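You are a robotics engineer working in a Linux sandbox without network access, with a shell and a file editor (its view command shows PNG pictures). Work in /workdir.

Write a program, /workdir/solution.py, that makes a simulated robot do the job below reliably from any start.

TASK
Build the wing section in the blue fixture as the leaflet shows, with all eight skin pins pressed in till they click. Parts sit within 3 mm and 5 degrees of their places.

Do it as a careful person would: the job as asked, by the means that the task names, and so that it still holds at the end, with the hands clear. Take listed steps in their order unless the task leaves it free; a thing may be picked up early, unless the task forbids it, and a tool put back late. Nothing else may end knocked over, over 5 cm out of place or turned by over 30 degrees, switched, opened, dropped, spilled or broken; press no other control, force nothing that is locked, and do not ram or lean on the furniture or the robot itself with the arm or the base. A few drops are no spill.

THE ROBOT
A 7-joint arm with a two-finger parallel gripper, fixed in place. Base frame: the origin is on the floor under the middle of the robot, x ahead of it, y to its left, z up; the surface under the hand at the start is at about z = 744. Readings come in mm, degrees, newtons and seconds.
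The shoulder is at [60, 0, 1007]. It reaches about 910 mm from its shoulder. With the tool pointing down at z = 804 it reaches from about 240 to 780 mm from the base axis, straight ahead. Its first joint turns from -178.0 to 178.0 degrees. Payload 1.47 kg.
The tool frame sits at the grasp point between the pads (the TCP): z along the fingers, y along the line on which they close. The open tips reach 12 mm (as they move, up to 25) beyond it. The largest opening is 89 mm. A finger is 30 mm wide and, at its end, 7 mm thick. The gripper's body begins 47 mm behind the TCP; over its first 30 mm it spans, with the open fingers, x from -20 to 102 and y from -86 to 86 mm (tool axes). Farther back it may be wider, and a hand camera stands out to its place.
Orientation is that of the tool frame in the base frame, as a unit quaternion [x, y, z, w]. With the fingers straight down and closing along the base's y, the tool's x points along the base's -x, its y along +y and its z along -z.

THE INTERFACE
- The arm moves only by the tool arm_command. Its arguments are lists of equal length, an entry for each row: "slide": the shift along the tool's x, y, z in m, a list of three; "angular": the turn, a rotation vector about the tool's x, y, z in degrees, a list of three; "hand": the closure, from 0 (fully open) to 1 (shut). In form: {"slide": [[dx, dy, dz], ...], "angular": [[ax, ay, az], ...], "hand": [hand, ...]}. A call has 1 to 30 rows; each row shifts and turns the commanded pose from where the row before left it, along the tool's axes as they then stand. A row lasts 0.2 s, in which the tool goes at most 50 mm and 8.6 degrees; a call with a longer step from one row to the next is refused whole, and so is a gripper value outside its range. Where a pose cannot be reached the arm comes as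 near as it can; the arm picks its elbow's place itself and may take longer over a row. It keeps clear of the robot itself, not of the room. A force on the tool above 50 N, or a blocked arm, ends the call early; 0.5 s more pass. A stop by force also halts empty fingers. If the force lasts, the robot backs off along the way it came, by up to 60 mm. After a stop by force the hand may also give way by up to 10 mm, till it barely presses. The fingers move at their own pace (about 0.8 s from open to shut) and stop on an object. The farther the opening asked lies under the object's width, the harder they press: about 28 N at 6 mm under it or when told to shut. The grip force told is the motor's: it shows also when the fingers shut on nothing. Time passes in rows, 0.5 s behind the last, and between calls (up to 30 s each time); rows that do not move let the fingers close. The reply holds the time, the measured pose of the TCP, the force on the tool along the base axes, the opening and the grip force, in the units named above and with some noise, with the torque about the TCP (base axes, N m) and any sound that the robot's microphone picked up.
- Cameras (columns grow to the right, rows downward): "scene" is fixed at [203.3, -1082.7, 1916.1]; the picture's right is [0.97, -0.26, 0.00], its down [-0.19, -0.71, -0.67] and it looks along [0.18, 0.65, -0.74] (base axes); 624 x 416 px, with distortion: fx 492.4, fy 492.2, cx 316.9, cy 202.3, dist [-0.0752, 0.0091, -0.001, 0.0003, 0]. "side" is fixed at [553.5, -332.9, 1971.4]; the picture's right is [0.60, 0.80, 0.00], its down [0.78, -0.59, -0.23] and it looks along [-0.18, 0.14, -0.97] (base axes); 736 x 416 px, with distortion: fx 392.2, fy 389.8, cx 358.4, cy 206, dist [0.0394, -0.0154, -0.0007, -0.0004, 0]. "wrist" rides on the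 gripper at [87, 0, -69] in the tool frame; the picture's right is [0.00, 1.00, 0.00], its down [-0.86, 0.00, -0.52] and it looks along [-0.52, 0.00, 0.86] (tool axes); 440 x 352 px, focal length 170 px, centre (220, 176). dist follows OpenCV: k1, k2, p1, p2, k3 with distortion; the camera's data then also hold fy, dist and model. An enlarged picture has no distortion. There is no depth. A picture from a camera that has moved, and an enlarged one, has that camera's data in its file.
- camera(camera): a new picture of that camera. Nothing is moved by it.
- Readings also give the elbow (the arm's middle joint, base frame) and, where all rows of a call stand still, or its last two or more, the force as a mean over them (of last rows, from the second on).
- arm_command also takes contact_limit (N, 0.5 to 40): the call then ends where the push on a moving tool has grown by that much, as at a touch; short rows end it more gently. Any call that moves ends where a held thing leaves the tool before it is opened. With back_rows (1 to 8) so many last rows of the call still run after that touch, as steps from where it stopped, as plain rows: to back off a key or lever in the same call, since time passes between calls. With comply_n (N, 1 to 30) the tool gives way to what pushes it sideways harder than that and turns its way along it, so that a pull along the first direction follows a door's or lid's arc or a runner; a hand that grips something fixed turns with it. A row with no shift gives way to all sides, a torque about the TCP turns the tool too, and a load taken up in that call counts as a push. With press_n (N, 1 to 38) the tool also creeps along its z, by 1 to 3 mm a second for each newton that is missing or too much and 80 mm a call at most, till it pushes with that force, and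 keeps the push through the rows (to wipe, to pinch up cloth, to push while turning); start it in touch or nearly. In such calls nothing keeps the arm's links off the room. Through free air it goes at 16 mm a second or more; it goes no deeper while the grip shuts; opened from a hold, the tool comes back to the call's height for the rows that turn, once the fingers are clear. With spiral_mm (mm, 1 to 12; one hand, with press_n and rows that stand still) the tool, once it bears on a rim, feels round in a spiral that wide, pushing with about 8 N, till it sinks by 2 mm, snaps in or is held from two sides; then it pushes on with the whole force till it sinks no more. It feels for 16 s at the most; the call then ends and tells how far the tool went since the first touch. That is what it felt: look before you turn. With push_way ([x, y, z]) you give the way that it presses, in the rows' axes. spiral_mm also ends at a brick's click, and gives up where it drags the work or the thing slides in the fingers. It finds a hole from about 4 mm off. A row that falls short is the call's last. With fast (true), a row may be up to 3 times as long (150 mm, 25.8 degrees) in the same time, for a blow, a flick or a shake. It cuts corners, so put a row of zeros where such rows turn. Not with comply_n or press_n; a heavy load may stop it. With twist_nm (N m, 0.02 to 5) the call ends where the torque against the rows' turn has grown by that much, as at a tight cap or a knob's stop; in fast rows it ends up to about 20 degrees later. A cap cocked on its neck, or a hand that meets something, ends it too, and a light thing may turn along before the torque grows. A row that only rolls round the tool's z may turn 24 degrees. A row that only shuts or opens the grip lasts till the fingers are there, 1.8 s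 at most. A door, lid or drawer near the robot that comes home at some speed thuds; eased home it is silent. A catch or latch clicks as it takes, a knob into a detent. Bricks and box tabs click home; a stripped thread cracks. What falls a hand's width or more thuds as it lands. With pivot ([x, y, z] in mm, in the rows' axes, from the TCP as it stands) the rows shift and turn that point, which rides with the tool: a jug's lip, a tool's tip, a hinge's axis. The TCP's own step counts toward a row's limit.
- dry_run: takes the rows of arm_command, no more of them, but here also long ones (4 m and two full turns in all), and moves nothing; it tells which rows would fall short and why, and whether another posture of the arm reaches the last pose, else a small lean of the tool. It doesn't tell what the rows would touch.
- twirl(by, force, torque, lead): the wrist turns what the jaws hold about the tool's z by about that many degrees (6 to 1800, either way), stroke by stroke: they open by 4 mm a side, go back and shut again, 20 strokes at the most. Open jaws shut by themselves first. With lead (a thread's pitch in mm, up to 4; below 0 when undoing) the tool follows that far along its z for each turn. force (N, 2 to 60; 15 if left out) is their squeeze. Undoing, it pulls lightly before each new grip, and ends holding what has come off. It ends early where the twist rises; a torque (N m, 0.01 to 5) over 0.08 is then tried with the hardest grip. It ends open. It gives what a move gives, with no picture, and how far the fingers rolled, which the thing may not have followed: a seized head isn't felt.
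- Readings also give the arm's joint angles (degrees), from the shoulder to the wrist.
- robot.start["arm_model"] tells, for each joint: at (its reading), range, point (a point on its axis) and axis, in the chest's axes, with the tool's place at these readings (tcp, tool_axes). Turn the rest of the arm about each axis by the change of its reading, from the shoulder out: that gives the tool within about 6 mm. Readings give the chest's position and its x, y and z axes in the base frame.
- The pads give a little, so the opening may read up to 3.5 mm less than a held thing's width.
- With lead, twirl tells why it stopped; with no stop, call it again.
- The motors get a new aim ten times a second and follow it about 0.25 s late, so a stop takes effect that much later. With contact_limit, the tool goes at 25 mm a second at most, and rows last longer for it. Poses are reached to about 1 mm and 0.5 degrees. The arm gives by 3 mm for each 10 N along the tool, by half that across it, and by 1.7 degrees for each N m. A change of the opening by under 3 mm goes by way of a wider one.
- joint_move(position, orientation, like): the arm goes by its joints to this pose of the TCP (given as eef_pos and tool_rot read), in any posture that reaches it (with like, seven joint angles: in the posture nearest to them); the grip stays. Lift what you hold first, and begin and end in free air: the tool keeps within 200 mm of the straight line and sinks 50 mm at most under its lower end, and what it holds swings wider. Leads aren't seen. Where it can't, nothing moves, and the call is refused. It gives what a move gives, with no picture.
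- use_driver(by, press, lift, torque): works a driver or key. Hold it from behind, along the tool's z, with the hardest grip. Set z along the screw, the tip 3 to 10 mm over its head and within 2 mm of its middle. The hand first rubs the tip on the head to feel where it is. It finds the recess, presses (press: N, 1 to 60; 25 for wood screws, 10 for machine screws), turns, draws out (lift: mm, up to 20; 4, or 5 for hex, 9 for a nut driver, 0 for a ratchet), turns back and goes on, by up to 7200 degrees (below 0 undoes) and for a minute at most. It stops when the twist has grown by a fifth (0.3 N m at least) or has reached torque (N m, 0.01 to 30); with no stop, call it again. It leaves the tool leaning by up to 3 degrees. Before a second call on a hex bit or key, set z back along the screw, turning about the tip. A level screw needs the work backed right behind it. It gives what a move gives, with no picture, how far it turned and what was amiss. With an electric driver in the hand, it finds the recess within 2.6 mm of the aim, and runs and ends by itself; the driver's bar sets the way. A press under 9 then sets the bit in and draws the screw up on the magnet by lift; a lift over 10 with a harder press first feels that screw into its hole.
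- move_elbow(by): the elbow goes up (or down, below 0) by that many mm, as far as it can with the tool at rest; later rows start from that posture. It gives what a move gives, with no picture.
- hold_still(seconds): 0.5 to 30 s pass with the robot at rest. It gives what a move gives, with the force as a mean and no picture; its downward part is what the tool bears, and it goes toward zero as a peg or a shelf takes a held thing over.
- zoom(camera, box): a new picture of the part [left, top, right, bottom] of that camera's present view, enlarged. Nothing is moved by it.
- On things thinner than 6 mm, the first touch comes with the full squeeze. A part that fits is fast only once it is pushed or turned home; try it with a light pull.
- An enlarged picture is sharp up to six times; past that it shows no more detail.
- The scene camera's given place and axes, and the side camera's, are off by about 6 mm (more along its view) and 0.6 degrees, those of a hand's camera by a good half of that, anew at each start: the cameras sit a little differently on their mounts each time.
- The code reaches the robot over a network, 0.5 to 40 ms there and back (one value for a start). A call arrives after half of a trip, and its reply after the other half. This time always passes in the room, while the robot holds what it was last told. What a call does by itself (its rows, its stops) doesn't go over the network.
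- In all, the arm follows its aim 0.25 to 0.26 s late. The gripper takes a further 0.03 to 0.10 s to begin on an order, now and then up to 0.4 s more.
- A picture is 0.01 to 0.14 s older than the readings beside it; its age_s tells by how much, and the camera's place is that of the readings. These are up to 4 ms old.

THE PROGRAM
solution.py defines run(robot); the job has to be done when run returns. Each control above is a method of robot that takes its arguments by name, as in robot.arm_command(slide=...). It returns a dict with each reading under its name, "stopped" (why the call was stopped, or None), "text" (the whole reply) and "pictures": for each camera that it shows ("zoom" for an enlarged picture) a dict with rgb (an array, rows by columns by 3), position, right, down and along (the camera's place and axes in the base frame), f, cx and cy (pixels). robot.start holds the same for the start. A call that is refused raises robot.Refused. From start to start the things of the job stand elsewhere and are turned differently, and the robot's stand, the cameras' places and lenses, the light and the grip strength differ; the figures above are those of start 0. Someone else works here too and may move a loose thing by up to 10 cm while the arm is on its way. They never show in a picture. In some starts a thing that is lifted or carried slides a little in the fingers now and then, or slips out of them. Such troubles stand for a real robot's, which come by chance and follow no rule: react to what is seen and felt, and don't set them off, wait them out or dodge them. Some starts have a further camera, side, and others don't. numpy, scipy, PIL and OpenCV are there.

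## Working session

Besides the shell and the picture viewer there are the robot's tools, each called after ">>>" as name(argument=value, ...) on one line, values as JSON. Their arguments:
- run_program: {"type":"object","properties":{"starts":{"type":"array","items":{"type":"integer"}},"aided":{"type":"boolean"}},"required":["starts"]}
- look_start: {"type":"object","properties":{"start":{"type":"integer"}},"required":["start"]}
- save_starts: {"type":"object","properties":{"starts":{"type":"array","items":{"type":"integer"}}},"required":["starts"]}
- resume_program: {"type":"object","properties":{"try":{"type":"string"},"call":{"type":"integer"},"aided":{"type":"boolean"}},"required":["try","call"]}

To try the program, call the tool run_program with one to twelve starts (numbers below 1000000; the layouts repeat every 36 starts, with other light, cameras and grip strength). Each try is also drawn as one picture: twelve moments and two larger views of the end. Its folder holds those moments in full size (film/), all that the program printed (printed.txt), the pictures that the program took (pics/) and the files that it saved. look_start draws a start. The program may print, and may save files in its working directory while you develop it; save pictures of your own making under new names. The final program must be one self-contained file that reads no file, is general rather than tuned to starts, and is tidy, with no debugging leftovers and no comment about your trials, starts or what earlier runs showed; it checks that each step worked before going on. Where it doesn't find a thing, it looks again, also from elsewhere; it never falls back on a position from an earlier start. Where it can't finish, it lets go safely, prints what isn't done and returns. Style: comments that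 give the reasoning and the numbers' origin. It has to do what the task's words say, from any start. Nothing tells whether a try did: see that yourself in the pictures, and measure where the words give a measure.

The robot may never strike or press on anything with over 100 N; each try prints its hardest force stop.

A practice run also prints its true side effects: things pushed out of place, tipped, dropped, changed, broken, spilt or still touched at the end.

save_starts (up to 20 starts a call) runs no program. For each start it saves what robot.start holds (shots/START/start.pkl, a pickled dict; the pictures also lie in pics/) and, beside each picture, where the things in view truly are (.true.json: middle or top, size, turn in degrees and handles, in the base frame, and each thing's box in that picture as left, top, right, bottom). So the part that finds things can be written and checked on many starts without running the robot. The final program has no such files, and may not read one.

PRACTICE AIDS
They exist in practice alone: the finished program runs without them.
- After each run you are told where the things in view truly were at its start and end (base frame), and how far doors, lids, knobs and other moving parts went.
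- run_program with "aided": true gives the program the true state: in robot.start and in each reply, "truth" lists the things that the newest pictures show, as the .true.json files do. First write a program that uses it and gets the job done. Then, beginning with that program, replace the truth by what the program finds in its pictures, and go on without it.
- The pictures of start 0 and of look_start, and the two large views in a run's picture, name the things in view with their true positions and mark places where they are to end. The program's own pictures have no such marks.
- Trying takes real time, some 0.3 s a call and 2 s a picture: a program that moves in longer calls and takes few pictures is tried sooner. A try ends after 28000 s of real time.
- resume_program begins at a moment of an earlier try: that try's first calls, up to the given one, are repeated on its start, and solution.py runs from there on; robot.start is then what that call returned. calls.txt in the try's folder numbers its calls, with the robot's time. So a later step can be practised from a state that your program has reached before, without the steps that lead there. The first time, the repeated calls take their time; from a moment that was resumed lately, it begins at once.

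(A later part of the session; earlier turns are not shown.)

```bash
cd /workdir; cat src/30_vision* src/40_arm*
```

```text
# ---------------------------------------------------------------- pictures

WOOD = np.array([0.20, -0.26])  # the bench top's ln(R/G) and ln(B/G) under neutral light


def ramp(x, lo, hi):
    return np.clip((x - lo) / (hi - lo), 0, 1)


def sample(image, uv):
    """The image at picture coordinates (pixel middles lie at whole numbers plus a half)."""
    at = (uv - 0.5).astype(np.float32)
    return cv2.remap(image, at[..., 0], at[..., 1], cv2.INTER_LINEAR, borderMode=cv2.BORDER_REPLICATE)


class Camera:
    """A camera at the pose T (x right, y down, z along the view)."""

    def __init__(self, T, f, centre, w, h, dist=None):
        self.T, self.f, self.centre, self.w, self.h, self.dist = T, f, np.array(centre), w, h, dist
        self.xs, self.ys = (np.arange(w) + 0.5 - centre[0]) / f, (np.arange(h)[:, None] + 0.5 - centre[1]) / f

    def pixels(self, Q):
        """Picture coordinates of points in the camera's frame."""
        xy = Q[..., :2] / np.maximum(Q[..., 2:], 1e-3)
        if self.dist is not None:
            r2 = np.minimum(np.sum(xy ** 2, -1, keepdims=True), 1.5)
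            xy = xy * (1 + self.dist[0] * r2 + self.dist[1] * r2 ** 2)
        return self.centre + self.f * xy

    def project(self, points):
        return self.pixels(apply(inv(self.T), points))

    def inside(self, uv, rim=0):
        return np.all((uv > rim) & (uv < np.array([self.w, self.h]) - rim), axis=-1)

    def on_level(self, uv, z):
        """Where the sight lines through these pixels meet the height z."""
        xy = (np.asarray(uv, float) - self.centre) / self.f
        rays = np.concatenate([xy, np.ones_like(xy[..., :1])], -1) @ self.T[:3, :3].T
        return self.T[:3, 3] + rays * (z - self.T[2, 3]) / rays[..., 2:]

    def render(self, bodies):
        """For each pixel, 1 / depth of the nearest face of these (shape, pose), and that face's paint (or -1)."""
        near = np.zeros((self.h, self.w), np.float32)
        paint = np.full((self.h, self.w), -1, np.int8)
        size = (self.w, self.h)
        for shape, T in bodies:
            C, first = inv(self.T) @ T, shape.starts[:-1]
            corners, normals = apply(C, shape.corners), shape.normals @ C[:3, :3].T
            pixels, offsets = self.pixels(corners) - 0.5, np.sum(corners[first] * normals, 1)
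            lo = np.clip(np.floor(np.minimum.reduceat(pixels, first)), 0, size).astype(int)
            hi = np.clip(np.ceil(np.maximum.reduceat(pixels, first)) + 1, 0, size).astype(int)
            paints = shape.paints * ((shape.paints != PAINTS.index("polished")) | (shape.normals @ T[2, :3] > SKYWARD))
            nearest, farthest = np.minimum.reduceat(corners[:, 2], first), np.maximum.reduceat(corners[:, 2], first)
            for i in np.flatnonzero((offsets < -1e-3) & (farthest > 10) & np.all(hi > lo, 1)):
                (u0, v0), (u1, v1), uv = lo[i], hi[i], pixels[first[i]:shape.starts[i + 1]]
                if nearest[i] < 10:  # cut off what lies behind the lens
                    Q, cut = corners[first[i]:shape.starts[i + 1]], []
                    for p, q in zip(Q, np.roll(Q, -1, 0)):
                        cut += [p] if p[2] >= 10 else []
                        cut += [p + (q - p) * (10 - p[2]) / (q[2] - p[2])] if (p[2] >= 10) != (q[2] >= 10) else []
                    uv = self.pixels(np.array(cut)) - 0.5
                cover = np.zeros((v1 - v0, u1 - u0), np.uint8)
                cv2.fillPoly(cover, [((uv - lo[i]) * 16).astype(np.int32)], 1, shift=4)
                n = normals[i] / offsets[i]
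                value = np.minimum(n[0] * self.xs[u0:u1] + (n[1] * self.ys[v0:v1] + n[2]), 1 / max(nearest[i], 10)) * cover
                wins = value > near[v0:v1, u0:u1]
                near[v0:v1, u0:u1][wins] = value[wins]
                paint[v0:v1, u0:u1][wins] = paints[i]
        return near, paint


class View(Camera):
    """One picture with its camera."""

    def __init__(self, picture, cast=None):
        self.rgb = picture["rgb"].astype(np.float32)
        self.smooth = cv2.GaussianBlur(self.rgb, (0, 0), 0.6)
        axes = np.array([picture["right"], picture["down"], picture["along"]], float).T
        super().__init__(pose(picture["position"], Rotation.from_matrix(axes).as_matrix()), picture["f"],
                         (picture["cx"], picture["cy"]), self.rgb.shape[1], self.rgb.shape[0], picture.get("dist"))
        # Ratios of the channels do not change with shade or exposure; the 4 calms the grain in the dark.
        logs = np.log(self.smooth + 4)
        self.chroma = logs[..., [0, 2]] - logs[..., [1]]
        self.cast = self.wood_cast() if cast is None else cast
        self.hand = []  # (shape, pose) of the fingers and what they hold: they hide the scene
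        self.maps = {}
        self.last_hidden = None, None

    def wood_cast(self):
        """The camera's colour cast, from the bench top that fills much of every picture."""
        wood = (norm(self.chroma - WOOD, axis=2) < 0.15) & (self.smooth[..., 1] > 90)
        return np.median(self.chroma[wood], 0) - WOOD if wood.sum() > 2000 else np.zeros(2)

    def colour(self, name):
        """For each pixel, from 0 to 1, how much it looks like that material."""
        if name not in self.maps:
            a, b = np.moveaxis(self.chroma - self.cast, 2, 0)
            light = self.smooth.max(2)
            rules = {
                "blue": lambda: ramp(b - a, 0.15, 0.35) * ramp(b, 0.08, 0.2),
                "green": lambda: ramp(-a, -0.02, 0.06) * ramp(-b, 0.1, 0.25),
                "gold": lambda: ramp(-b - 0.8 * a, 0.2, 0.36) * ramp(a, -0.04, 0.04),
                "orange": lambda: ramp(a + 0.4 * b, 0.15, 0.26) * ramp(-b, 0.1, 0.22),
                "red": lambda: ramp(a, 0.35, 0.6) * ramp(b, -0.28, -0.16),
                "white": lambda: ramp(np.hypot(a, b), 0.22, 0.12) * ramp(light, 40, 70),
                "grey": lambda: ramp(b - a, -0.36, -0.24) * ramp(b - a, 0.35, 0.2) * ramp(a, -0.14, -0.08),
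                "wood": lambda: ramp(np.hypot(a - WOOD[0], b - WOOD[1]), 0.2, 0.1),
            }
            rules["polished"] = rules["grey"]
            self.maps[name] = (rules[name]() * ramp(light, 20, 35)).astype(np.float32)
        return self.maps[name]

    def hidden(self, others):
        """1 / depth of these bodies and the hand, grown by a pixel."""
        bodies = list(others) + self.hand
        key = self.T.tobytes(), [T.tobytes() for _, T in bodies]
        if key != self.last_hidden[0]:
            self.last_hidden = key, cv2.dilate(self.render(bodies)[0], np.ones((3, 3)))
        return self.last_hidden[1]

    def cover(self, shape, T, others):
        """Of the pixels where the shape should show: how many have its colour, and how many there are."""
        near, paint = self.render([(shape, T)])
        shows = cv2.erode((near > self.hidden(others)).astype(np.uint8), np.ones((2, 2))) > 0
        counts = np.zeros(2)
        for number in set(shape.paints) - {0}:
            own = shows & (paint == number)
            counts += (self.colour(PAINTS[number])[own] > 0.3).sum(), own.sum()
        return counts

    def evidence(self, colour, others):
        """Like colour(), but a neutral 0.5 where one of these bodies would look the same."""
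        pale = ("white", "grey", "polished")
        alike = [0] + [PAINTS.index(name) for name in (pale if colour in pale else (colour,))]
        explained = cv2.dilate(np.isin(self.render(others)[1], alike).astype(np.uint8), np.ones((5, 5))) > 0
        return np.where(explained, np.minimum(self.colour(colour), 0.5), self.colour(colour)).astype(np.float32)

    def edges(self, shape, T, hidden, reach):
        """Match the shape's visible edges to the picture, searching `reach` pixels to each side.

        Gives the points' numbers, their normals in the picture, the places found and a weight.
        A wide search trusts only outlines where the part's colour ends; a narrow one takes the
        steepest step of any kind, which lies on the edge without the bias of a colour threshold.
        """
        C = inv(self.T) @ T
        Q, outline, front1, front2, out = shape.outline(slice(None), C, self.T[2, :3])
        fine = reach <= 2.5
        uv = self.pixels(Q)
        wanted = (front1 != front2) | (front1 & front2 & shape.distinct) if fine else outline
        near = np.maximum(cv2.erode(self.render([(shape, T)])[0], np.ones((3, 3))), hidden)
        k = np.flatnonzero(wanted & (Q[:, 2] > 15) & self.inside(uv, 3))
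        k = k[near[uv[k, 1].astype(int), uv[k, 0].astype(int)] * (Q[k, 2] - 3) < 1]
        along = self.pixels(Q[k] + shape.tangents[k] @ C[:3, :3].T) - uv[k]
        keep = norm(along, axis=1) > 0.25 * self.f / Q[k, 2]  # an edge seen end-on has no direction
        k, along = k[keep], unit(along[keep])
        if not len(k):
            return k, along, along, np.zeros(0)
        normal = along[:, ::-1] * (1, -1)
        outward = self.pixels(Q[k] + out[k]) - uv[k]
        normal *= np.where(np.sum(normal * outward, 1) < 0, -1, 1)[:, None]
        s = np.arange(-reach - 2, reach + 2.01, 0.5)
        lines = uv[k, None] + s[:, None] * normal[:, None]
        if fine:
            profile = sample(self.smooth, lines)
            step = norm(profile[:, 5:-3] - profile[:, 3:-5], axis=2) / 25
        else:
            profile = np.zeros(lines.shape[:2], np.float32)
            for name in set(shape.colours[k]):
                own = shape.colours[k] == name
                profile[own] = sample(self.colour(name), lines[own])
            step = np.maximum(profile[:, :-8] + profile[:, 2:-6] - profile[:, 6:-2] - profile[:, 8:], 0)
        s = s[4:-4]
        best = np.argmax((step * (1 - 0.5 * (s / reach) ** 2))[:, 1:-1], 1) + 1
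        lo, top, hi = (step[np.arange(len(k)), best + i] for i in (-1, 0, 1))
        found = s[best] + 0.5 * np.clip((lo - hi) / np.minimum(2 * (lo - 2 * top + hi), -1e-6), -1, 1)
        weight = ramp(top, 0.25, 1.2) * (abs(best - len(s) // 2) < len(s) // 2 - 1)
        return k, normal, uv[k] + found[:, None] * normal, weight


BLOOM = 0.5  # pixels by which blur may fatten an outline; on a thin part that would pass for being nearer


def fit(shape, T, views, free, others=(), search=(10, 5, 2.5, 2.5), eye=None):
    """Move a shape's pose T till its edges lie on those in the views.

    free: how far it may plausibly be off, as a shift and a turn about its own axes (0: known).
    With eye (the same for the camera on its mount) the views' poses are corrected as well.
    Gives the pose, how well the pictures bear it out (0 to 1, by edges and colour), and the camera's correction.
    """
    prior = 1 / np.maximum(np.r_[free, np.zeros(6) if eye is None else eye, BLOOM], 1e-4) ** 2
    hidden = [v.hidden(others) for v in views]
    moved, E, share = np.zeros(13), np.eye(4), 0.0
    for reach in search:
        matches = [v.edges(shape, T, h, reach) for v, h in zip(views, hidden)]
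        weight = np.concatenate([m[3] for m in matches])
        if weight.sum() < 4:  # a mirroring part may show no outline of its own colour, yet have sharp edges
            continue
        for scale in (reach, reach / 2, reach / 4, reach / 6):
            rows, errors = [], []
            for v, (k, normal, found, _) in zip(views, matches):
                C = inv(v.T) @ T
                Q = apply(C, shape.points[k])
                g = v.f / Q[:, 2:] * np.c_[normal, -np.sum(normal * Q[:, :2], 1) / Q[:, 2]]
                h = g @ C[:3, :3]
                rim = np.sum(Q * (shape.n1[k] @ C[:3, :3].T), 1) * np.sum(Q * (shape.n2[k] @ C[:3, :3].T), 1) < 0
                rows.append(np.c_[h, np.radians(np.cross(shape.points[k], h)), -g, -np.radians(np.cross(Q, g)), rim])
                errors.append(np.sum(normal * (found - v.pixels(Q)), 1) - moved[12] * rim)
            J, e = np.vstack(rows), np.concatenate(errors)
            w = weight / (1 + (e / scale) ** 2) ** 2 / max(scale, 0.8) ** 2  # outliers lose their say
            d = np.linalg.solve(J.T @ (w[:, None] * J) + np.diag(prior), J.T @ (w * e) - prior * moved)
            moved += d
            T, E = T @ nudge(d[:6]), E @ nudge(d[6:12])
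            for v in views if eye is not None else []:
                v.T = v.T @ nudge(d[6:12])
        DEV['bloom'] = moved[12]  #DEV
        share = np.mean((abs(e) < 0.8) & (weight > 0.2))
    coloured, showing = sum(v.cover(shape, T, others) for v in views)
    return T, (share + coloured / max(showing, 30)) / 2 * (weight.sum() >= 4), E


def scan(shape, colour, guesses, spread, views, others, keep=1):
    """A random search round some guesses, for where a fit would start too far off. Gives the best poses.

    It looks for outlines with the part's colour on the inside and another outside, in ever smaller steps.
    spread: how far a guess may be off, as a shift and a turn about its own axes.
    """
    k = np.flatnonzero(shape.colours == colour)
    k = np.random.default_rng(0).permutation(k)[:160]
    maps = [(v, v.evidence(colour, others), v.hidden(others)) for v in views]

    def contrast(poses, width):
        total = 0
        for view, evidence, hidden in maps:
            Q, outline, _, _, out = shape.outline(k, inv(view.T) @ poses, view.T[2, :3])
            inner, outer = view.pixels(Q - 1.5 * out), view.pixels(Q + width * out)
            shows = view.inside(inner) & (Q[..., 2] > 15) & (sample(hidden, inner) * (Q[..., 2] - 2) < 1)
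            a, b = sample(evidence, inner), sample(evidence, outer)
            total = total + np.sum(shows * outline * (a - 0.5 + 0.5 * a * (1 - 2 * b)), 1)
        return total

    rng, best = np.random.default_rng(0), np.array(guesses)
    for scale in (1, 0.7, 0.5, 0.35, 0.25, 0.17, 0.12, 0.08, 0.05, 0.03):
        d = rng.uniform(-1, 1, (len(best), max(40, 400 // len(best)), 6)) * spread * scale
        d *= rng.random(d.shape) < 0.6  # steps in only some of the freedoms succeed more often
        d[:, 0] = 0
        poses = best[:, None] @ nudge(d)
        scores = contrast(poses.reshape(-1, 4, 4), 1.5 + 3 * scale).reshape(len(best), -1)
        order = np.argsort(-scores.max(1))[:max(keep, int(0.8 * len(best)))]
        best = poses[order, scores[order].argmax(1)]
    return best[:keep]


def unexplained(views, colour, others, grid, heights):
    """The blobs of points in space that have this colour from all sides and belong to none of the other bodies."""
    v, u = np.mgrid[:grid.h, :grid.w] + 0.5
    points = np.array([grid.on_level(np.stack([u, v], -1), z) for z in heights], np.float32).reshape(-1, grid.w, 3)
    yes, no = np.zeros((2,) + points.shape[:2], np.int8)
    for view in views:
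        Q = apply(inv(view.T), points)
        uv = view.pixels(Q)
        shows = view.inside(uv) & (Q[..., 2] > 15) & (sample(view.hidden(others), uv) * Q[..., 2] < 1)
        evidence = sample(cv2.dilate(view.evidence(colour, others), np.ones((2, 2))), uv)
        yes += shows & (evidence > 0.6)
        no += shows & (evidence < 0.3)
    solid = (yes >= 2) & (yes >= 4 * no)
    shape = len(heights), grid.h, grid.w
    labels = ndimage.label(ndimage.maximum_filter(solid.reshape(shape), 3))[0].reshape(solid.shape)[solid]
    weight = np.bincount(labels, (yes[solid] - no[solid] - 1.0) ** 2)
    return [points[solid][labels == i].astype(float) for i in np.argsort(-weight)[:3] if weight[i] > 12]


def level_map(views, colour, grid, z, known=()):
    """How much each cell of a level plane looks like that colour, as a mean over the views that see it.

    A thing at that height shows at the same cells in all views, others are smeared out. Closer views count more.
    """
    v, u = np.mgrid[:grid.h, :grid.w] + 0.5
    points = grid.on_level(np.stack([u, v], -1), z)
    total, seen = np.zeros((2, grid.h, grid.w), np.float32)
    for view in views:
        Q = apply(inv(view.T), points)
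        uv = view.pixels(Q)
        near = view.hidden(known)
        in_view = view.inside(uv) & (Q[..., 2] > 0) & (sample(near, uv) * Q[..., 2] < 1)
        weight = in_view * view.f ** 2 / np.sum(Q ** 2, -1)
        total += weight * sample(view.colour(colour) * (near == 0), uv)
        seen += weight
    return total / np.maximum(seen, 1e-6)


def best_places(field, grid, z, outline, count):
    """The poses at which this outline, turned about the vertical, best covers the field and little around it."""
    cell = grid.T[2, 3] / grid.f
    r = int(norm(outline, axis=1).max() / cell) + 7
    x, y, w, h = cv2.boundingRect((field > 0.1).astype(np.uint8))
    field = field[y:y + h + 1, x:x + w + 1]
    best, best_yaw = np.full(field.shape, -1, np.float32), np.zeros(field.shape)
    for yaw in np.arange(0, 180, min(15, 180 / r)):
        inner = np.zeros((2 * r + 1, 2 * r + 1), np.uint8)
        xy = outline @ turn("z", yaw)[:2, :2].T @ grid.T[:2, :2] / cell + r
        cv2.fillPoly(inner, [np.round(xy * 16).astype(np.int32)], 1, shift=4)
        around = cv2.dilate(inner, cv2.getStructuringElement(cv2.MORPH_ELLIPSE, (9, 9))) - inner
        kernel = (inner / inner.sum() - around / around.sum()).astype(np.float32)
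        score = cv2.filter2D(field, -1, kernel, borderType=cv2.BORDER_CONSTANT)
        best_yaw[score > best] = yaw
        best = np.maximum(best, score)
    places = []
    while len(places) < count and best.max() > 0.04:
        v, u = np.unravel_index(np.argmax(best), best.shape)
        T = pose(grid.on_level([x + u + 0.5, y + v + 0.5], z)) @ turn("z", best_yaw[v, u])
        places.append(T)
        uv = grid.project(apply(T, np.c_[outline, np.zeros(len(outline))])) - (x, y)
        cv2.fillPoly(best, [uv.astype(np.int32)], -1)
        cv2.polylines(best, [uv.astype(np.int32)], True, -1, 5)
    return places


def from_above(T, x0, x1, y0, y1, cell):
    """A camera so far overhead that its pixels are a square grid on this part of the level frame T."""
    far = 1e6
    w, h = int((x1 - x0) / cell), int((y1 - y0) / cell)
    return Camera(T @ shift((x0 + x1) / 2, (y0 + y1) / 2, far) @ turn("x", 180), far / cell, (w / 2, h / 2), w, h)


def square(x, y, half):
    return x - half, x + half, y - half, y + half


def rectangle(x, y):
    return np.array([(-x, -y), (x, -y), (x, y), (-x, y)], float)


class Relief:
    """The heights of some bodies along the z axis of a frame: all that a hand can meet that comes down that way."""

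    def __init__(self, bodies, frame, reach):
        self.grid = from_above(np.eye(4), -reach, reach, -reach, reach, 1)
        self.to_frame, far = inv(frame), self.grid.T[2, 3]
        near = self.grid.render([(shape, self.to_frame @ T) for shape, T in bodies])[0].astype(float)
        self.grown = {0: (far - 1 / np.maximum(near, 0.5 / far)).astype(np.float32)}

    def room(self, points, margin):
        """How far these points could still sink with `margin` to spare sideways (below 0: they are too low)."""
        if margin not in self.grown:
            disc = cv2.getStructuringElement(cv2.MORPH_ELLIPSE, (2 * margin + 1,) * 2)
            self.grown[margin] = cv2.dilate(self.grown[0], disc)
        points = apply(self.to_frame, points)
        uv = np.clip(self.grid.centre + points[:, :2] * (1, -1), 0, self.grid.w - 1).astype(int)
        return np.min(points[:, 2] - self.grown[margin][uv[:, 1], uv[:, 0]])
# ---------------------------------------------------------------- the arm

FULL_GAP = 88.7  # what the open fingers read
PAD_GIVE = 3.5  # the opening may read this much under a held thing's width


class Setback(Exception):
    """A step went wrong in a way that a fresh look and another try may put right."""


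class Arm:
    """The robot's controls in terms of poses.

    The commanded pose (aim) is tracked apart from the measured one: the joints stop up to 0.7 mm to
    either side of it, and feeding that back would only add the errors up.
    """

    def __init__(self, robot):
        self.robot = robot
        start, model = robot.start, robot.start["arm_model"]
        chest = pose(start["chest position"], np.array(start["chest axes"], float).T)
        self.zero, self.limits = np.array(model["at"]), np.array(model["range"])
        self.pivots, self.axes = apply(chest, model["point"]), unit(np.array(model["axis"]) @ chest[:3, :3].T)
        self.home = chest @ pose(model["tcp"], Rotation.from_matrix(np.array(model["tool_axes"]).T).as_matrix())
        self.stretch = norm(self.pivots[3] - self.pivots[1]) + norm(self.pivots[5] - self.pivots[3])  # shoulder to wrist
        wrist = apply(inv(self.home), self.pivots[5])
        self.wrist_back, self.wrist_aside = -wrist[2], norm(wrist[:2])
        self.snapped = False  # set when the microphone picks up a pin's snap
        self.note(start)
        self.aim, self.closure = self.T, float(np.clip(1 - self.gap / FULL_GAP, 0, 1))

    def note(self, reply):
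        self.T = pose(reply["eef_pos"], Rotation.from_quat(reply["tool_rot"]).as_matrix())
        self.force, self.gap = np.array(reply["contact_force"]), reply["finger_gap"]
        self.joints, self.stopped, self.text = np.array(reply["joint angles"]), reply["stopped"], reply["text"]
        self.snapped |= any(line.startswith("heard") and ("snap" in line or "click" in line) for line in self.text.split("\n"))
        devnote(self, reply)  #DEV

    def forward(self, joints):
        """The tool's pose at these joint angles, with each joint's axis and a point on it."""
        turns = Rotation.from_rotvec(self.axes * (joints - self.zero)[:, None], degrees=True).as_matrix()
        T, axes, pivots = np.eye(4), [], []
        for R, axis, pivot in zip(turns, self.axes, self.pivots):
            axes.append(T[:3, :3] @ axis)
            pivots.append(apply(T, pivot))
            T = T @ pose(pivot - R @ pivot, R)
        return T @ self.home, np.array(axes), np.array(pivots)

    def outward(self, p):
        """The level direction from the first joint to this point."""
        return unit((p - self.pivots[0]) * (1, 1, 0))

    def posture(self, T):
        """Joint angles for a pose with the elbow straight up (third joint at 0), or None if out of reach."""
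        azimuth = heading(self.outward(T[:3, 3]))
        q = np.array([azimuth, 0, 0, 80, 0, 80, azimuth - heading(T[:3, 1]) - 90])
        free = [0, 1, 3, 4, 5, 6]
        for _ in range(30):
            at, axes, pivots = self.forward(q)
            error = np.r_[T[:3, 3] - at[:3, 3], 200 * Rotation.from_matrix(T[:3, :3] @ at[:3, :3].T).as_rotvec()]
            if abs(error).max() < 0.5:
                q[6] = (q[6] + 180) % 360 - 180
                return q if self.limits[6, 0] + 6 < q[6] < self.limits[6, 1] - 6 else None
            J = np.c_[np.cross(axes, at[:3, 3] - pivots), 200 * axes].T[:, free]
            step = np.degrees(np.linalg.solve(J.T @ J + 100 * np.eye(6), J.T @ error))
            q[free] += step * min(1, 20 / abs(step).max())
            q[:6] = np.clip(q[:6], self.limits[:6, 0] + 3, self.limits[:6, 1] - 3)
        return None

    def stretches_to(self, T):
        """Within the arm's length with 12 mm to spare (the model is good to 6), and not folded up against the robot."""
        wrist = apply(T, (0, 0, -self.wrist_back)) - self.pivots[1]
        distance = np.hypot(wrist @ T[:3, 2], norm(wrist @ T[:3, :2]) - self.wrist_aside)
        return wrist @ self.outward(T[:3, 3]) > 170 and distance < self.stretch - 12

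    def reaches(self, T):
        return self.stretches_to(T) and self.posture(T) is not None

    def swing(self, T, q):
        """Go by the joints; this also brings the elbow back up and makes the aim exact again."""
        try:
            self.note(self.robot.joint_move(position=T[:3, 3].tolist(), orientation=Rotation.from_matrix(T[:3, :3]).as_quat().tolist(),
                                            like=q.tolist()))
        except self.robot.Refused:
            devlog('REFUSED', T[:3, 3])  #DEV
            self.move(T, contact_limit=15)  # the straight way, by touch
            return
        self.aim = self.T if self.stopped else T

    def move(self, T, step=25.0, **options):
        """Go in a straight line, `step` mm or 5 degrees a row. Tells whether it got there."""
        start, d = self.aim, offset(self.aim, T)
        if norm(d) < 0.01:
            return True
        n = max(1, int(np.ceil(max(norm(d[:3]) / step, norm(d[3:]) / 5))))
        slide = [(nudge(d * i / n)[:3, :3].T @ d[:3] / n / 1000).tolist() for i in range(n)]
        for i in range(0, n, 30):
            rows = slide[i:i + 30]
            self.note(self.robot.arm_command(slide=rows, angular=[(d[3:] / n).tolist()] * len(rows),
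                                             hand=[self.closure] * len(rows), **options))
            if self.stopped:
                break
        if not self.stopped:
            self.aim = T
        elif "row's line" in self.text:  # a touch that was asked for leaves the aim on the line
            line = T[:3, 3] - start[:3, 3]
            self.aim = start @ nudge(d * np.clip((self.T[:3, 3] - start[:3, 3]) @ line / max(line @ line, 1e-9), 0, 1))
        else:
            self.aim = self.T
        return not self.stopped

    def rise(self, dz, **options):
        return self.move(shift(z=dz) @ self.aim, **options)

    def fingers(self, gap, rows=1):
        """Set the opening, in so many steps; 0 grips with full force."""
        before, self.closure = self.closure, float(np.clip(1 - gap / FULL_GAP, 0, 1))
        if before != self.closure:
            steps = np.linspace(before, self.closure, max(rows, 1) + 1)[1:].tolist()
            self.note(self.robot.arm_command(slide=[[0, 0, 0]] * len(steps), angular=[[0, 0, 0]] * len(steps), hand=steps))

    def wait(self, seconds):
        self.note(self.robot.hold_still(seconds=seconds))
```

```bash
cd /workdir; cat src/50_scene*
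```

```text
# ---------------------------------------------------------------- what is where

BENCH_Z = 744  # the task's figure for the surface; the fixture's fit then measures it
CAMERA_AT = np.array([87.0, 0, -69])  # the hand camera in the tool's frame, from the task
MOUNT_SLACK = (4, 4, 6, 0.6, 0.6, 0.6)  # how far off its stated place it may sit (mm, degrees)
ON_BENCH = (10, 10, 0.3, 0.1, 0.1, 5)  # how a thing that lies flat may differ from where it was last seen
BARELY = (1, 1, 0.3, 0.3, 0.3, 0.5)  # the same for one that was measured from four sides


def best_of(scored):
    return max(scored, key=lambda pair: pair[0])


class GiveUp(Exception):
    """The job can't be finished."""


class Part:
    def __init__(self, kind, T):
        self.kind, self.T = kind, T
        self.rest = T  # where it last stood as it should: a safe place to put it back
        self.seat = None  # its seat in the fixture, once it is known to sit there
        self.lost = False  # it isn't at T any more, but likely near there
        self.tried = []  # the sorts of grip that it was taken with, by their costs: another sort is liked better next time
        self.clicked = False  # a pin was heard to snap home

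    def middle(self):
        return apply(self.T, self.kind.middle)

    def askew(self):
        """Whether it lies otherwise than where it last stood properly."""
        d = offset(self.rest, self.T)
        return norm(d[:3]) > 6 or slant(self.T[:3, 2]) > 6


class Scene:
    """The hand camera and the model of the bench that is built from its pictures."""

    def __init__(self, robot, arm):
        self.robot, self.arm = robot, arm
        first = View(robot.start["pictures"]["wrist"])
        self.mount = inv(arm.T) @ first.T  # the camera as stated, in the tool's frame
        self.bias = np.zeros(3)  # between the camera's stated place and the tool's readings, in the base frame
        self.eye = np.eye(4)  # the camera as it really sits, against its stated pose
        self.cast = None
        self.pairs = []
        self.fixture = self.bench = self.extent = self.beyond = self.rack = self.bar = self.stand = None
        self.parts = []
        self.held = None  # the part in the fingers
        self.grip = None  # its pose in the tool's frame

    # ---- pictures

    def picture(self, of=None):
        """A picture from the hand camera, enlarged on the points `of` if there are any."""
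        if of is None:
            shot = self.robot.camera(camera="wrist")["pictures"]["wrist"]
        else:
            wide = self.robot.start["pictures"]["wrist"]
            size = np.array(wide["rgb"].shape[1::-1])
            uv = Camera(self.arm.T @ self.mount @ self.eye, wide["f"], (wide["cx"], wide["cy"]), *size).project(of)
            lo, hi = np.clip(uv.min(0) - 12, 0, size), np.clip(uv.max(0) + 12, 0, size)
            half = size / 2 * np.clip(np.max((hi - lo) / size), 0.25, 1)
            middle = np.clip((lo + hi) / 2, half, size - half)
            shot = self.robot.zoom(camera="wrist", box=np.r_[middle - half, middle + half].round().astype(int).tolist())["pictures"]["zoom"]
        view = View(shot, self.cast)
        view.stated = view.T
        self.pairs.append((self.arm.T, view.stated))
        self.place_view(view)
        devpic(self, view, shot)  #DEV
        return view

    def place_view(self, view):
        view.T = pose(-self.bias) @ view.stated @ self.eye
        view.tool = pose(-self.bias) @ view.stated @ inv(self.mount)
        view.hand = [(hand_shape(round(self.arm.gap)), view.tool)]

    def viewpoint(self, target, distance, yaw, pitch, above=14):
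        """A tool pose whose camera sees the target from that far, `above` degrees over the picture's middle.

        The camera's side of the hand points to the heading yaw, and pitch tips the fingers that way.
        """
        R = (turn("z", yaw) @ turn("y", -pitch) @ turn("x", 180))[:3, :3]
        sight = self.mount[:3, :3] @ (0, -np.sin(np.radians(above)), np.cos(np.radians(above)))
        return pose(target - R @ (CAMERA_AT + distance * sight), R)

    # ---- the model

    def bodies(self, without=()):
        fixed = [(FIXTURE, self.fixture), (DOWELS, self.fixture), (RACK, self.rack), (BAR, self.bar), (STAND, self.stand)]
        loose = [(p.kind.shape, p.T) for p in self.parts if p is not self.held and p not in without and not p.lost]
        return [(shape, T) for shape, T in fixed if T is not None] + loose

    def relief(self, frame, reach, without=()):
        return Relief(self.bodies(without) + [(BENCH, self.bench)], frame, reach)

    def fixture_guesses(self, views, around, reach, count):
        """Poses at which a blue plate of the fixture's size shows in the views."""
        grid = from_above(pose((around[0], around[1], 0)), -reach, reach, -reach, reach, 6)
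        z = BENCH_Z + 12
        places = best_places(level_map(views, "blue", grid, z), grid, z, rectangle(120, 149), count)
        return [T @ shift(-11) if T[:3, 0] @ self.arm.outward(T[:3, 3]) > 0 else T @ turn("z", 180) @ shift(-11) for T in places]

    def confirm_fixture(self, view, near):
        """The fixture's pose if it is in this view. Only the combs and posts tell which way round it is."""
        tries = []
        for guess in self.fixture_guesses([view], near, 400, 1):
            for T in (guess, guess @ shift(22) @ turn("z", 180)):
                T = fit(Shape(PLATE, 5), T, [view], (15, 15, 15, 1, 1, 4), search=(8, 5, 4))[0]
                tries.append(fit(FIXTURE, T, [view], (5, 5, 5, 1, 1, 2), search=(2.5, 2.5))[:2])
        T, score = max(tries, key=lambda t: t[1], default=(None, 0))
        devlog('confirm', [round(t[1], 2) for t in tries])  #DEV
        return pose(T[:3, 3]) @ turn("z", heading(T[:, 0])) if score > 0.65 else None

    def calibrate(self, views):
        """Fit the fixture's pose and the camera's seat on its mount together, and tie the camera to the tool's readings.

        Views from far apart fix the camera's turn; views with the hand turned and tipped fix its shift.
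        """
        free = (20, 20, 15, 0, 0, 4)
        T, _, first = fit(Shape(PLATE, 5), self.fixture, views, free, search=(10, 6, 4, 2.5), eye=MOUNT_SLACK)
        T, score, second = fit(FIXTURE, T, views, free, search=(2.5,) * 4, eye=MOUNT_SLACK)
        self.eye = self.eye @ first @ second
        # stated place = reading + bias + R @ mount; the last three rows lean on the task's figures where the poses say little.
        A = np.vstack([np.c_[tool[:3, :3], np.eye(3)] for tool, _ in self.pairs] + [0.3 * np.eye(3, 6)])
        b = np.concatenate([stated[:3, 3] - tool[:3, 3] for tool, stated in self.pairs] + [0.3 * CAMERA_AT])
        solution = np.linalg.lstsq(A, b, rcond=None)[0]
        turned = Rotation.from_matrix([tool[:3, :3].T @ stated[:3, :3] for tool, stated in self.pairs]).mean()
        self.fixture = pose(self.bias - solution[3:]) @ T
        self.bench = self.fixture @ shift(z=-12)
        self.mount, self.bias = pose(solution[:3], turned.as_matrix()), solution[3:]
        self.cast = np.median([view.wood_cast() for view in views], 0)
        for view in views:
            self.place_view(view)
            view.cast, view.maps = self.cast, {}
        devlog('calib', self.fixture[:3, 3], heading(self.fixture[:, 0]), score, offset(np.eye(4), self.eye), solution)  #DEV
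        return score

    def find_bench(self, views):
        """The bench top's outline: the hull of the wood that joins up with the fixture."""
        grid = from_above(self.bench, -500, 800, -900, 900, 5)
        wood = cv2.morphologyEx((level_map(views, "wood", grid, self.bench[2, 3]) > 0.5).astype(np.uint8), cv2.MORPH_OPEN, np.ones((3, 3)))
        patches = cv2.findContours(cv2.dilate(wood, np.ones((9, 9))), cv2.RETR_EXTERNAL, cv2.CHAIN_APPROX_SIMPLE)[0]
        if not patches:
            raise GiveUp("the bench top can't be made out")
        rim = apply(inv(self.bench), grid.on_level(max(patches, key=cv2.contourArea)[:, 0] + 0.5, self.bench[2, 3]))
        lo, hi = rim.min(0) + 20, rim.max(0) - 20  # less what it was grown by
        self.extent = x0, x1, y0, y1 = lo[0], hi[0], lo[1], hi[1]
        # The grey floor would pass for aluminium, so all that lies beyond the bench's edges is blanked out.
        far = 2000
        self.beyond = Shape([(None, box(*sides, -1, 0)) for sides in ((-far, x0 + 8, -far, far), (x1 - 8, far, -far, far),
                                                                      (-far, far, -far, y0 + 8), (-far, far, y1 - 8, far))])
        devlog('bench', np.array(self.extent))  #DEV

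    def search(self, views, shape, colour, outline, height, rests, count, region=None, free=ON_BENCH, without=()):
        """Find a shape by its colour and outline at some height over the bench.

        rests: its possible poses relative to the outline. Gives (score, pose) pairs, the best first.
        """
        grid = from_above(self.bench, *(region or self.extent), 3)
        z, known, found = self.bench[2, 3] + height, self.bodies(without), []
        field = level_map(views, colour, grid, z, known + [(self.beyond, self.bench)])
        for place in best_places(field, grid, z, outline, count):
            near = sorted(views, key=lambda v: norm(v.T[:3, 3] - place[:3, 3]) / v.f + 9 * ~v.inside(v.project(place[:3, 3]), 20))[:3]
            for rest in rests:
                T, score, _ = fit(shape, place @ shift(z=-height) @ rest, near, free, known, search=(8, 4, 2.5, 2.5))
                found.append((score, T))
        found.sort(key=lambda f: -f[0])
        devlog('search', colour, [(round(s, 2), apply(inv(self.fixture), T[:3, 3]).round()) for s, T in found[:4]])  #DEV
        return found

    def find_stand(self, views):
        """The leaflet's stand, by its white front edge behind the fixture: the one tall thing near the work."""
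        rests = [turn("z", a) @ shift(-15) for a in (0, 180)]
        found = self.search(views, STAND, "white", rectangle(15, 210), 4, rests, 3, (140,) + self.extent[1:])
        self.stand = next((T for score, T in found if T[:3, 0] @ self.bench[:3, 0] > 0 and score > 0.5), None)

    def find_holders(self, views):
        """The rack with its ribs and the bar with its pins, each fitted as one body."""
        if self.rack is None:  # seen from one side the green is smeared, so the neighbouring slots are tried too
            loaded = Shape(sum((placed(RIB_BODY, T) for T in SLOTS), RACK_BODY), 6)
            rests = [turn("z", a) @ shift(-12.5, y) for a in (0, 180) for y in (-30, 0, 30)]
            for score, T in self.search(views, loaded, "green", rectangle(112, 75), 35, rests, 1)[:1]:
                if score > 0.62:
                    self.rack = T
                    self.parts += [Part(RIB, T @ slot) for slot in SLOTS]
        if self.bar is None:
            loaded = Shape(sum((placed(PIN_BODY, T) for T in SOCKETS), BAR_BODY))
            for score, T in self.search(views, loaded, "white", rectangle(146, 14), 20, [np.eye(4)], 4)[:1]:
                if score > 0.62:
                    self.bar = T
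                    self.parts += [Part(PIN, T @ socket) for socket in SOCKETS]

    def find_loose(self, views):
        """The skin, the stringers and the spars where they lie on the bench; each hides from the next search."""
        for kind, outline, height, rest in ((SKIN, np.array(SKIN_OUTLINE, float), 3, 0), (STRINGER, rectangle(122, 6), 8, 6),
                                            (SPAR, rectangle(122, 7), 36, 0)):
            missing = len(kind.seats) - sum(p.kind is kind for p in self.parts)
            if not missing:
                continue
            for score, T in self.search(views, kind.shape, kind.colour, outline, height, [shift(z=rest)], missing + 2):
                twin = any(p.kind is kind and abs(offset(p.T, T)[1]) < 12 and norm(offset(p.T, T)[:3]) < 200 for p in self.parts)
                if missing and score > 0.55 and not twin:
                    self.parts.append(Part(kind, T))
                    missing -= 1

    def missing(self):
        return [kind.name for kind in STEPS if sum(p.kind is kind for p in self.parts) < len(kind.seats)]

    # ---- single parts

    def measure(self, part, T, frame, views, free, spread=None, likely=()):
        """Fit a part to the views, starting at T. Gives its pose and the score.

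        free is what it may be off by in the axes of `frame`. Larger moves are tried too: the `likely` ones, and
        a search within `spread`. They have to fit clearly better, the more so the larger they are.
        Where moves are listed, the first fit stands for there having been none.
        """
        local, others = inv(frame) @ T, self.bodies([part])
        shape = part.kind.shape.placed(local)
        fits = [fit(shape, frame, views, np.minimum(free, 0.5) if likely else free, others, (8, 4, 2.5, 2.5, 2.5))]
        fits += [fit(shape, frame, views, free, others, (2.5, 2.5, 2.5))] if part.kind is SPAR else []
        fits += [fit(shape, frame @ move, views, free, others, (8, 4, 2.5, 2.5)) for move in likely]
        if spread is not None:
            start = scan(shape, part.kind.colour, [frame], spread, views, others)[0]
            fits.append(fit(shape, start, views, free, others, (4, 2.5, 2.5, 2.5)))
        found, score, _ = max(fits, key=lambda f: f[1] - 0.025 * (f is not fits[0]) - 0.001 * norm(offset(frame, f[0])))
        if found is not fits[0][0]: devlog('   scanned', offset(fits[0][0], found), fits[0][1], score)  #DEV
        return found @ local, score

    def in_fingers(self, closely):
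        """The held part's pose in the tool's frame, and the score.

        The pads fix three of its six freedoms: it can slide along the tool's x and z and turn about y.
        Its weight pulls it down, which is nearly along the camera's view and easily taken for a smaller move.
        """
        kind = self.held.kind
        view = self.portrait(kind, self.arm.T @ self.grip, margin=5)
        pads = view.tool @ shift(z=18)
        free = (3, 0.3, 2, 0.15, 2, 2 if kind is SKIN else 0.15)
        spread = (6, 0, 12, 0, 30, 0) if kind is PIN else (50, 0, 8, 0, 15, 10 * (kind is SKIN))
        down = -pads[2, :3] * (1, 0, 1)
        slides = product((6, 12), [0]) if kind is PIN else product((4, 8, 12, 16), (0, -4, 4))
        likely = [np.eye(4)] + [pose(slide * down) @ turn("y", pitch) for slide, pitch in slides]
        T, score = self.measure(self.held, view.tool @ self.grip, pads, [view], free, spread, likely)
        if closely and kind is RIB:  # seen edge-on, only its ends and notches tell how it hangs: enlarge it, a third at a time
            devlog('   wide', offset(pads, T @ inv(view.tool @ self.grip) @ pads), score); devtruth(self, self.held, T)  #DEV
            points = apply(T, kind.shape.points)
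            rows = np.clip(view.project(points)[:, 1], 0, view.h)
            cuts = np.linspace(rows.min(), rows.max(), 4)
            views = [self.picture(points[(a <= rows) & (rows <= b)]) for a, b in zip(cuts, cuts[1:])]
            T, score = self.measure(self.held, T, pads, views, free, None, likely[:4])
        return inv(view.tool) @ T, score

    def portrait(self, kind, T, margin=12):
        """A picture enlarged on a part at the pose T."""
        lo, hi = kind.shape.corners.min(0) - margin, kind.shape.corners.max(0) + margin
        return self.picture(apply(T, [(x, y, z) for x in (lo[0], hi[0]) for y in (lo[1], hi[1]) for z in (lo[2], hi[2])]))

    def locate(self, part, views, region, cell, hints):
        """Find a part in any pose within a region of the bench, or at one of the poses hinted at. Gives the score and its pose.

        The long axis of a blob of its colour gives all but the roll about that axis, which is tried in steps.
        """
        kind, others = part.kind, self.bodies([part]) + [(self.beyond, self.bench)]
        shape = kind.shape.placed(pose(-kind.middle))
        heights = self.bench[2, 3] + np.arange(cell / 2, 125, cell)
        to_axis = inv(frame_along((0, 0, 0), np.eye(3)[kind.axis]))
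        rolls = range(0, 360 // len(kind.rolls), 30)
        spread = {PIN: (6, 6, 12, 40, 40, 0), SKIN: (8, 8, 8, 15, 15, 10)}.get(kind, (40, 10, 10, 20, 6, 6))

        def tried(start):
            T, score, _ = fit(shape, start, views, (8, 5, 5, 10, 10, 0 if kind is PIN else 5), others, (6, 4, 2.5, 2.5))
            T = T @ pose(-kind.middle)
            devlog('   blob', apply(inv(self.fixture), T[:3, 3]).round(), T[:3, 2], score)  #DEV
            sunk = apply(T, kind.shape.points)[:, 2].min() < self.bench[2, 3] - 5
            return score * (not sunk) - 0.1 * (kind is PIN and T[2, 2] < -0.7), T  # a pin hardly stands on its head

        found = [tried(T @ pose(kind.middle)) for T in hints]
        for blob in unexplained(views, "red" if kind is SKIN else kind.colour, others, from_above(self.bench, *region, cell), heights):
            if kind is SKIN:  # much on the bench is white, but only its knob is red
                groups = [[pose(blob.mean(0) - (0, 0, 13)) @ turn("z", a) for a in range(0, 180, 15)]]
            else:
                axis = np.linalg.eigh(np.cov(blob.T))[1][:, 2] if len(blob) > 3 else np.array([1.0, 0, 0])
                groups = [[frame_along(blob.mean(0), s * axis) @ turn("z", roll) @ to_axis for roll in rolls] for s in (1, -1)]
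            if kind is PIN:  # so small a blob may be too round to show an axis
                groups += [[pose(blob.mean(0)) @ turn("z", a + half) @ turn("y", 90) for a in range(0, 180, 20)] for half in (0, 180)]
            found += [tried(T) for guesses in groups for T in scan(shape, kind.colour, guesses, spread, views, others, keep=2)]
            if max(score for score, _ in found) > 0.85:
                break
        if kind is not SPAR:
            return self.settled(part, *best_of(found), views)

        def rolled(angle):
            return shift(z=18) @ turn("x", angle) @ shift(z=-18)

        # Next to white things a spar's outline doesn't show by its colour, and only its narrow slots tell up from down.
        for moves in (map(shift, range(-60, 61, 6)), map(rolled, range(20, 360, 20))):
            score, T = best_of(found)
            found += [tried(T @ move @ pose(kind.middle)) for move in moves if score < 0.85]
        score, T = best_of(found)
        return best_of([self.settled(part, score, T, views), self.settled(part, *tried(T @ rolled(180) @ pose(kind.middle)), views)])

    def settled(self, part, score, T, views):
        """Of the poses that look like T, the one whose top points up most; flat on the bench if that fits about as well."""
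        kind = part.kind
        T = max((T @ turn("xyz"[kind.axis], roll) for roll in kind.rolls), key=lambda S: S[2, 2] - (kind is PIN) * S[2, 0])
        flat = self.laid_flat(kind, T)
        flat, flat_score = self.measure(part, flat, pose(apply(flat, kind.middle)), views, (5, 5, 1, 0.1, 0.1, 3))
        devlog('   flat', flat_score, score, T[:3, 2])  #DEV
        if flat_score > score - 0.04 and norm(offset(flat, self.laid_flat(kind, flat))) < 2.5 and abs(flat[2, kind.axis]) < 0.1:
            return flat_score, self.laid_flat(kind, flat)
        return score, T

    def check_neighbours(self, part, views):
        """Mark as lost the loose parts within 70 mm of this one that show well, but not as they were: it has pushed them."""
        own = apply(part.T, part.kind.shape.points[::8])
        for other in self.parts:
            shape = other.kind.shape
            if other is part or other.seat is not None or norm(apply(other.T, shape.points[::8])[:, None] - own, axis=2).min() > 70:
                continue
            rest = self.bodies([other])
            if other.kind is not PIN and sum(view.cover(shape, other.T, rest)[1] for view in views) > 1500:
                other.lost |= fit(shape, other.T, views, BARELY, rest, (2.5, 2.5))[1] < other.kind.proof + 0.05

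    def laid_flat(self, kind, T):
        """The nearest pose in which the part lies flat on the bench."""
        up = np.eye(3)[np.argmax(abs(T[2, :3]))]
        axis = np.cross(up * np.sign(T[2, :3] @ up), T[2, :3])
        flat = T @ pose(kind.middle) @ nudge(np.r_[0, 0, 0, unit(axis) * np.degrees(np.arcsin(norm(axis)))]) @ pose(-kind.middle)
        return shift(z=self.bench[2, 3] - apply(flat, kind.shape.points)[:, 2].min()) @ flat

    def on_bench(self, points, margin):
        x, y, _ = apply(inv(self.bench), points).T
        x0, x1, y0, y1 = self.extent
        return min(x.min() - x0, x1 - x.max(), y.min() - y0, y1 - y.max()) > margin

    def on_fixture(self, part):
        return np.all(abs(apply(inv(self.fixture), part.middle())[:2] - (11, 0)) < (121, 150))

    def strays(self):
        return [p for p in self.parts if p.seat is None and p.askew()]

    @staticmethod
    def covered(points, parts):
        """Whether one of these parts lies over any of the points."""
        return bool(parts) and Relief([(p.kind.shape, p.T) for p in parts], pose(points.mean(0)), 150).room(points, 0) < 0
```

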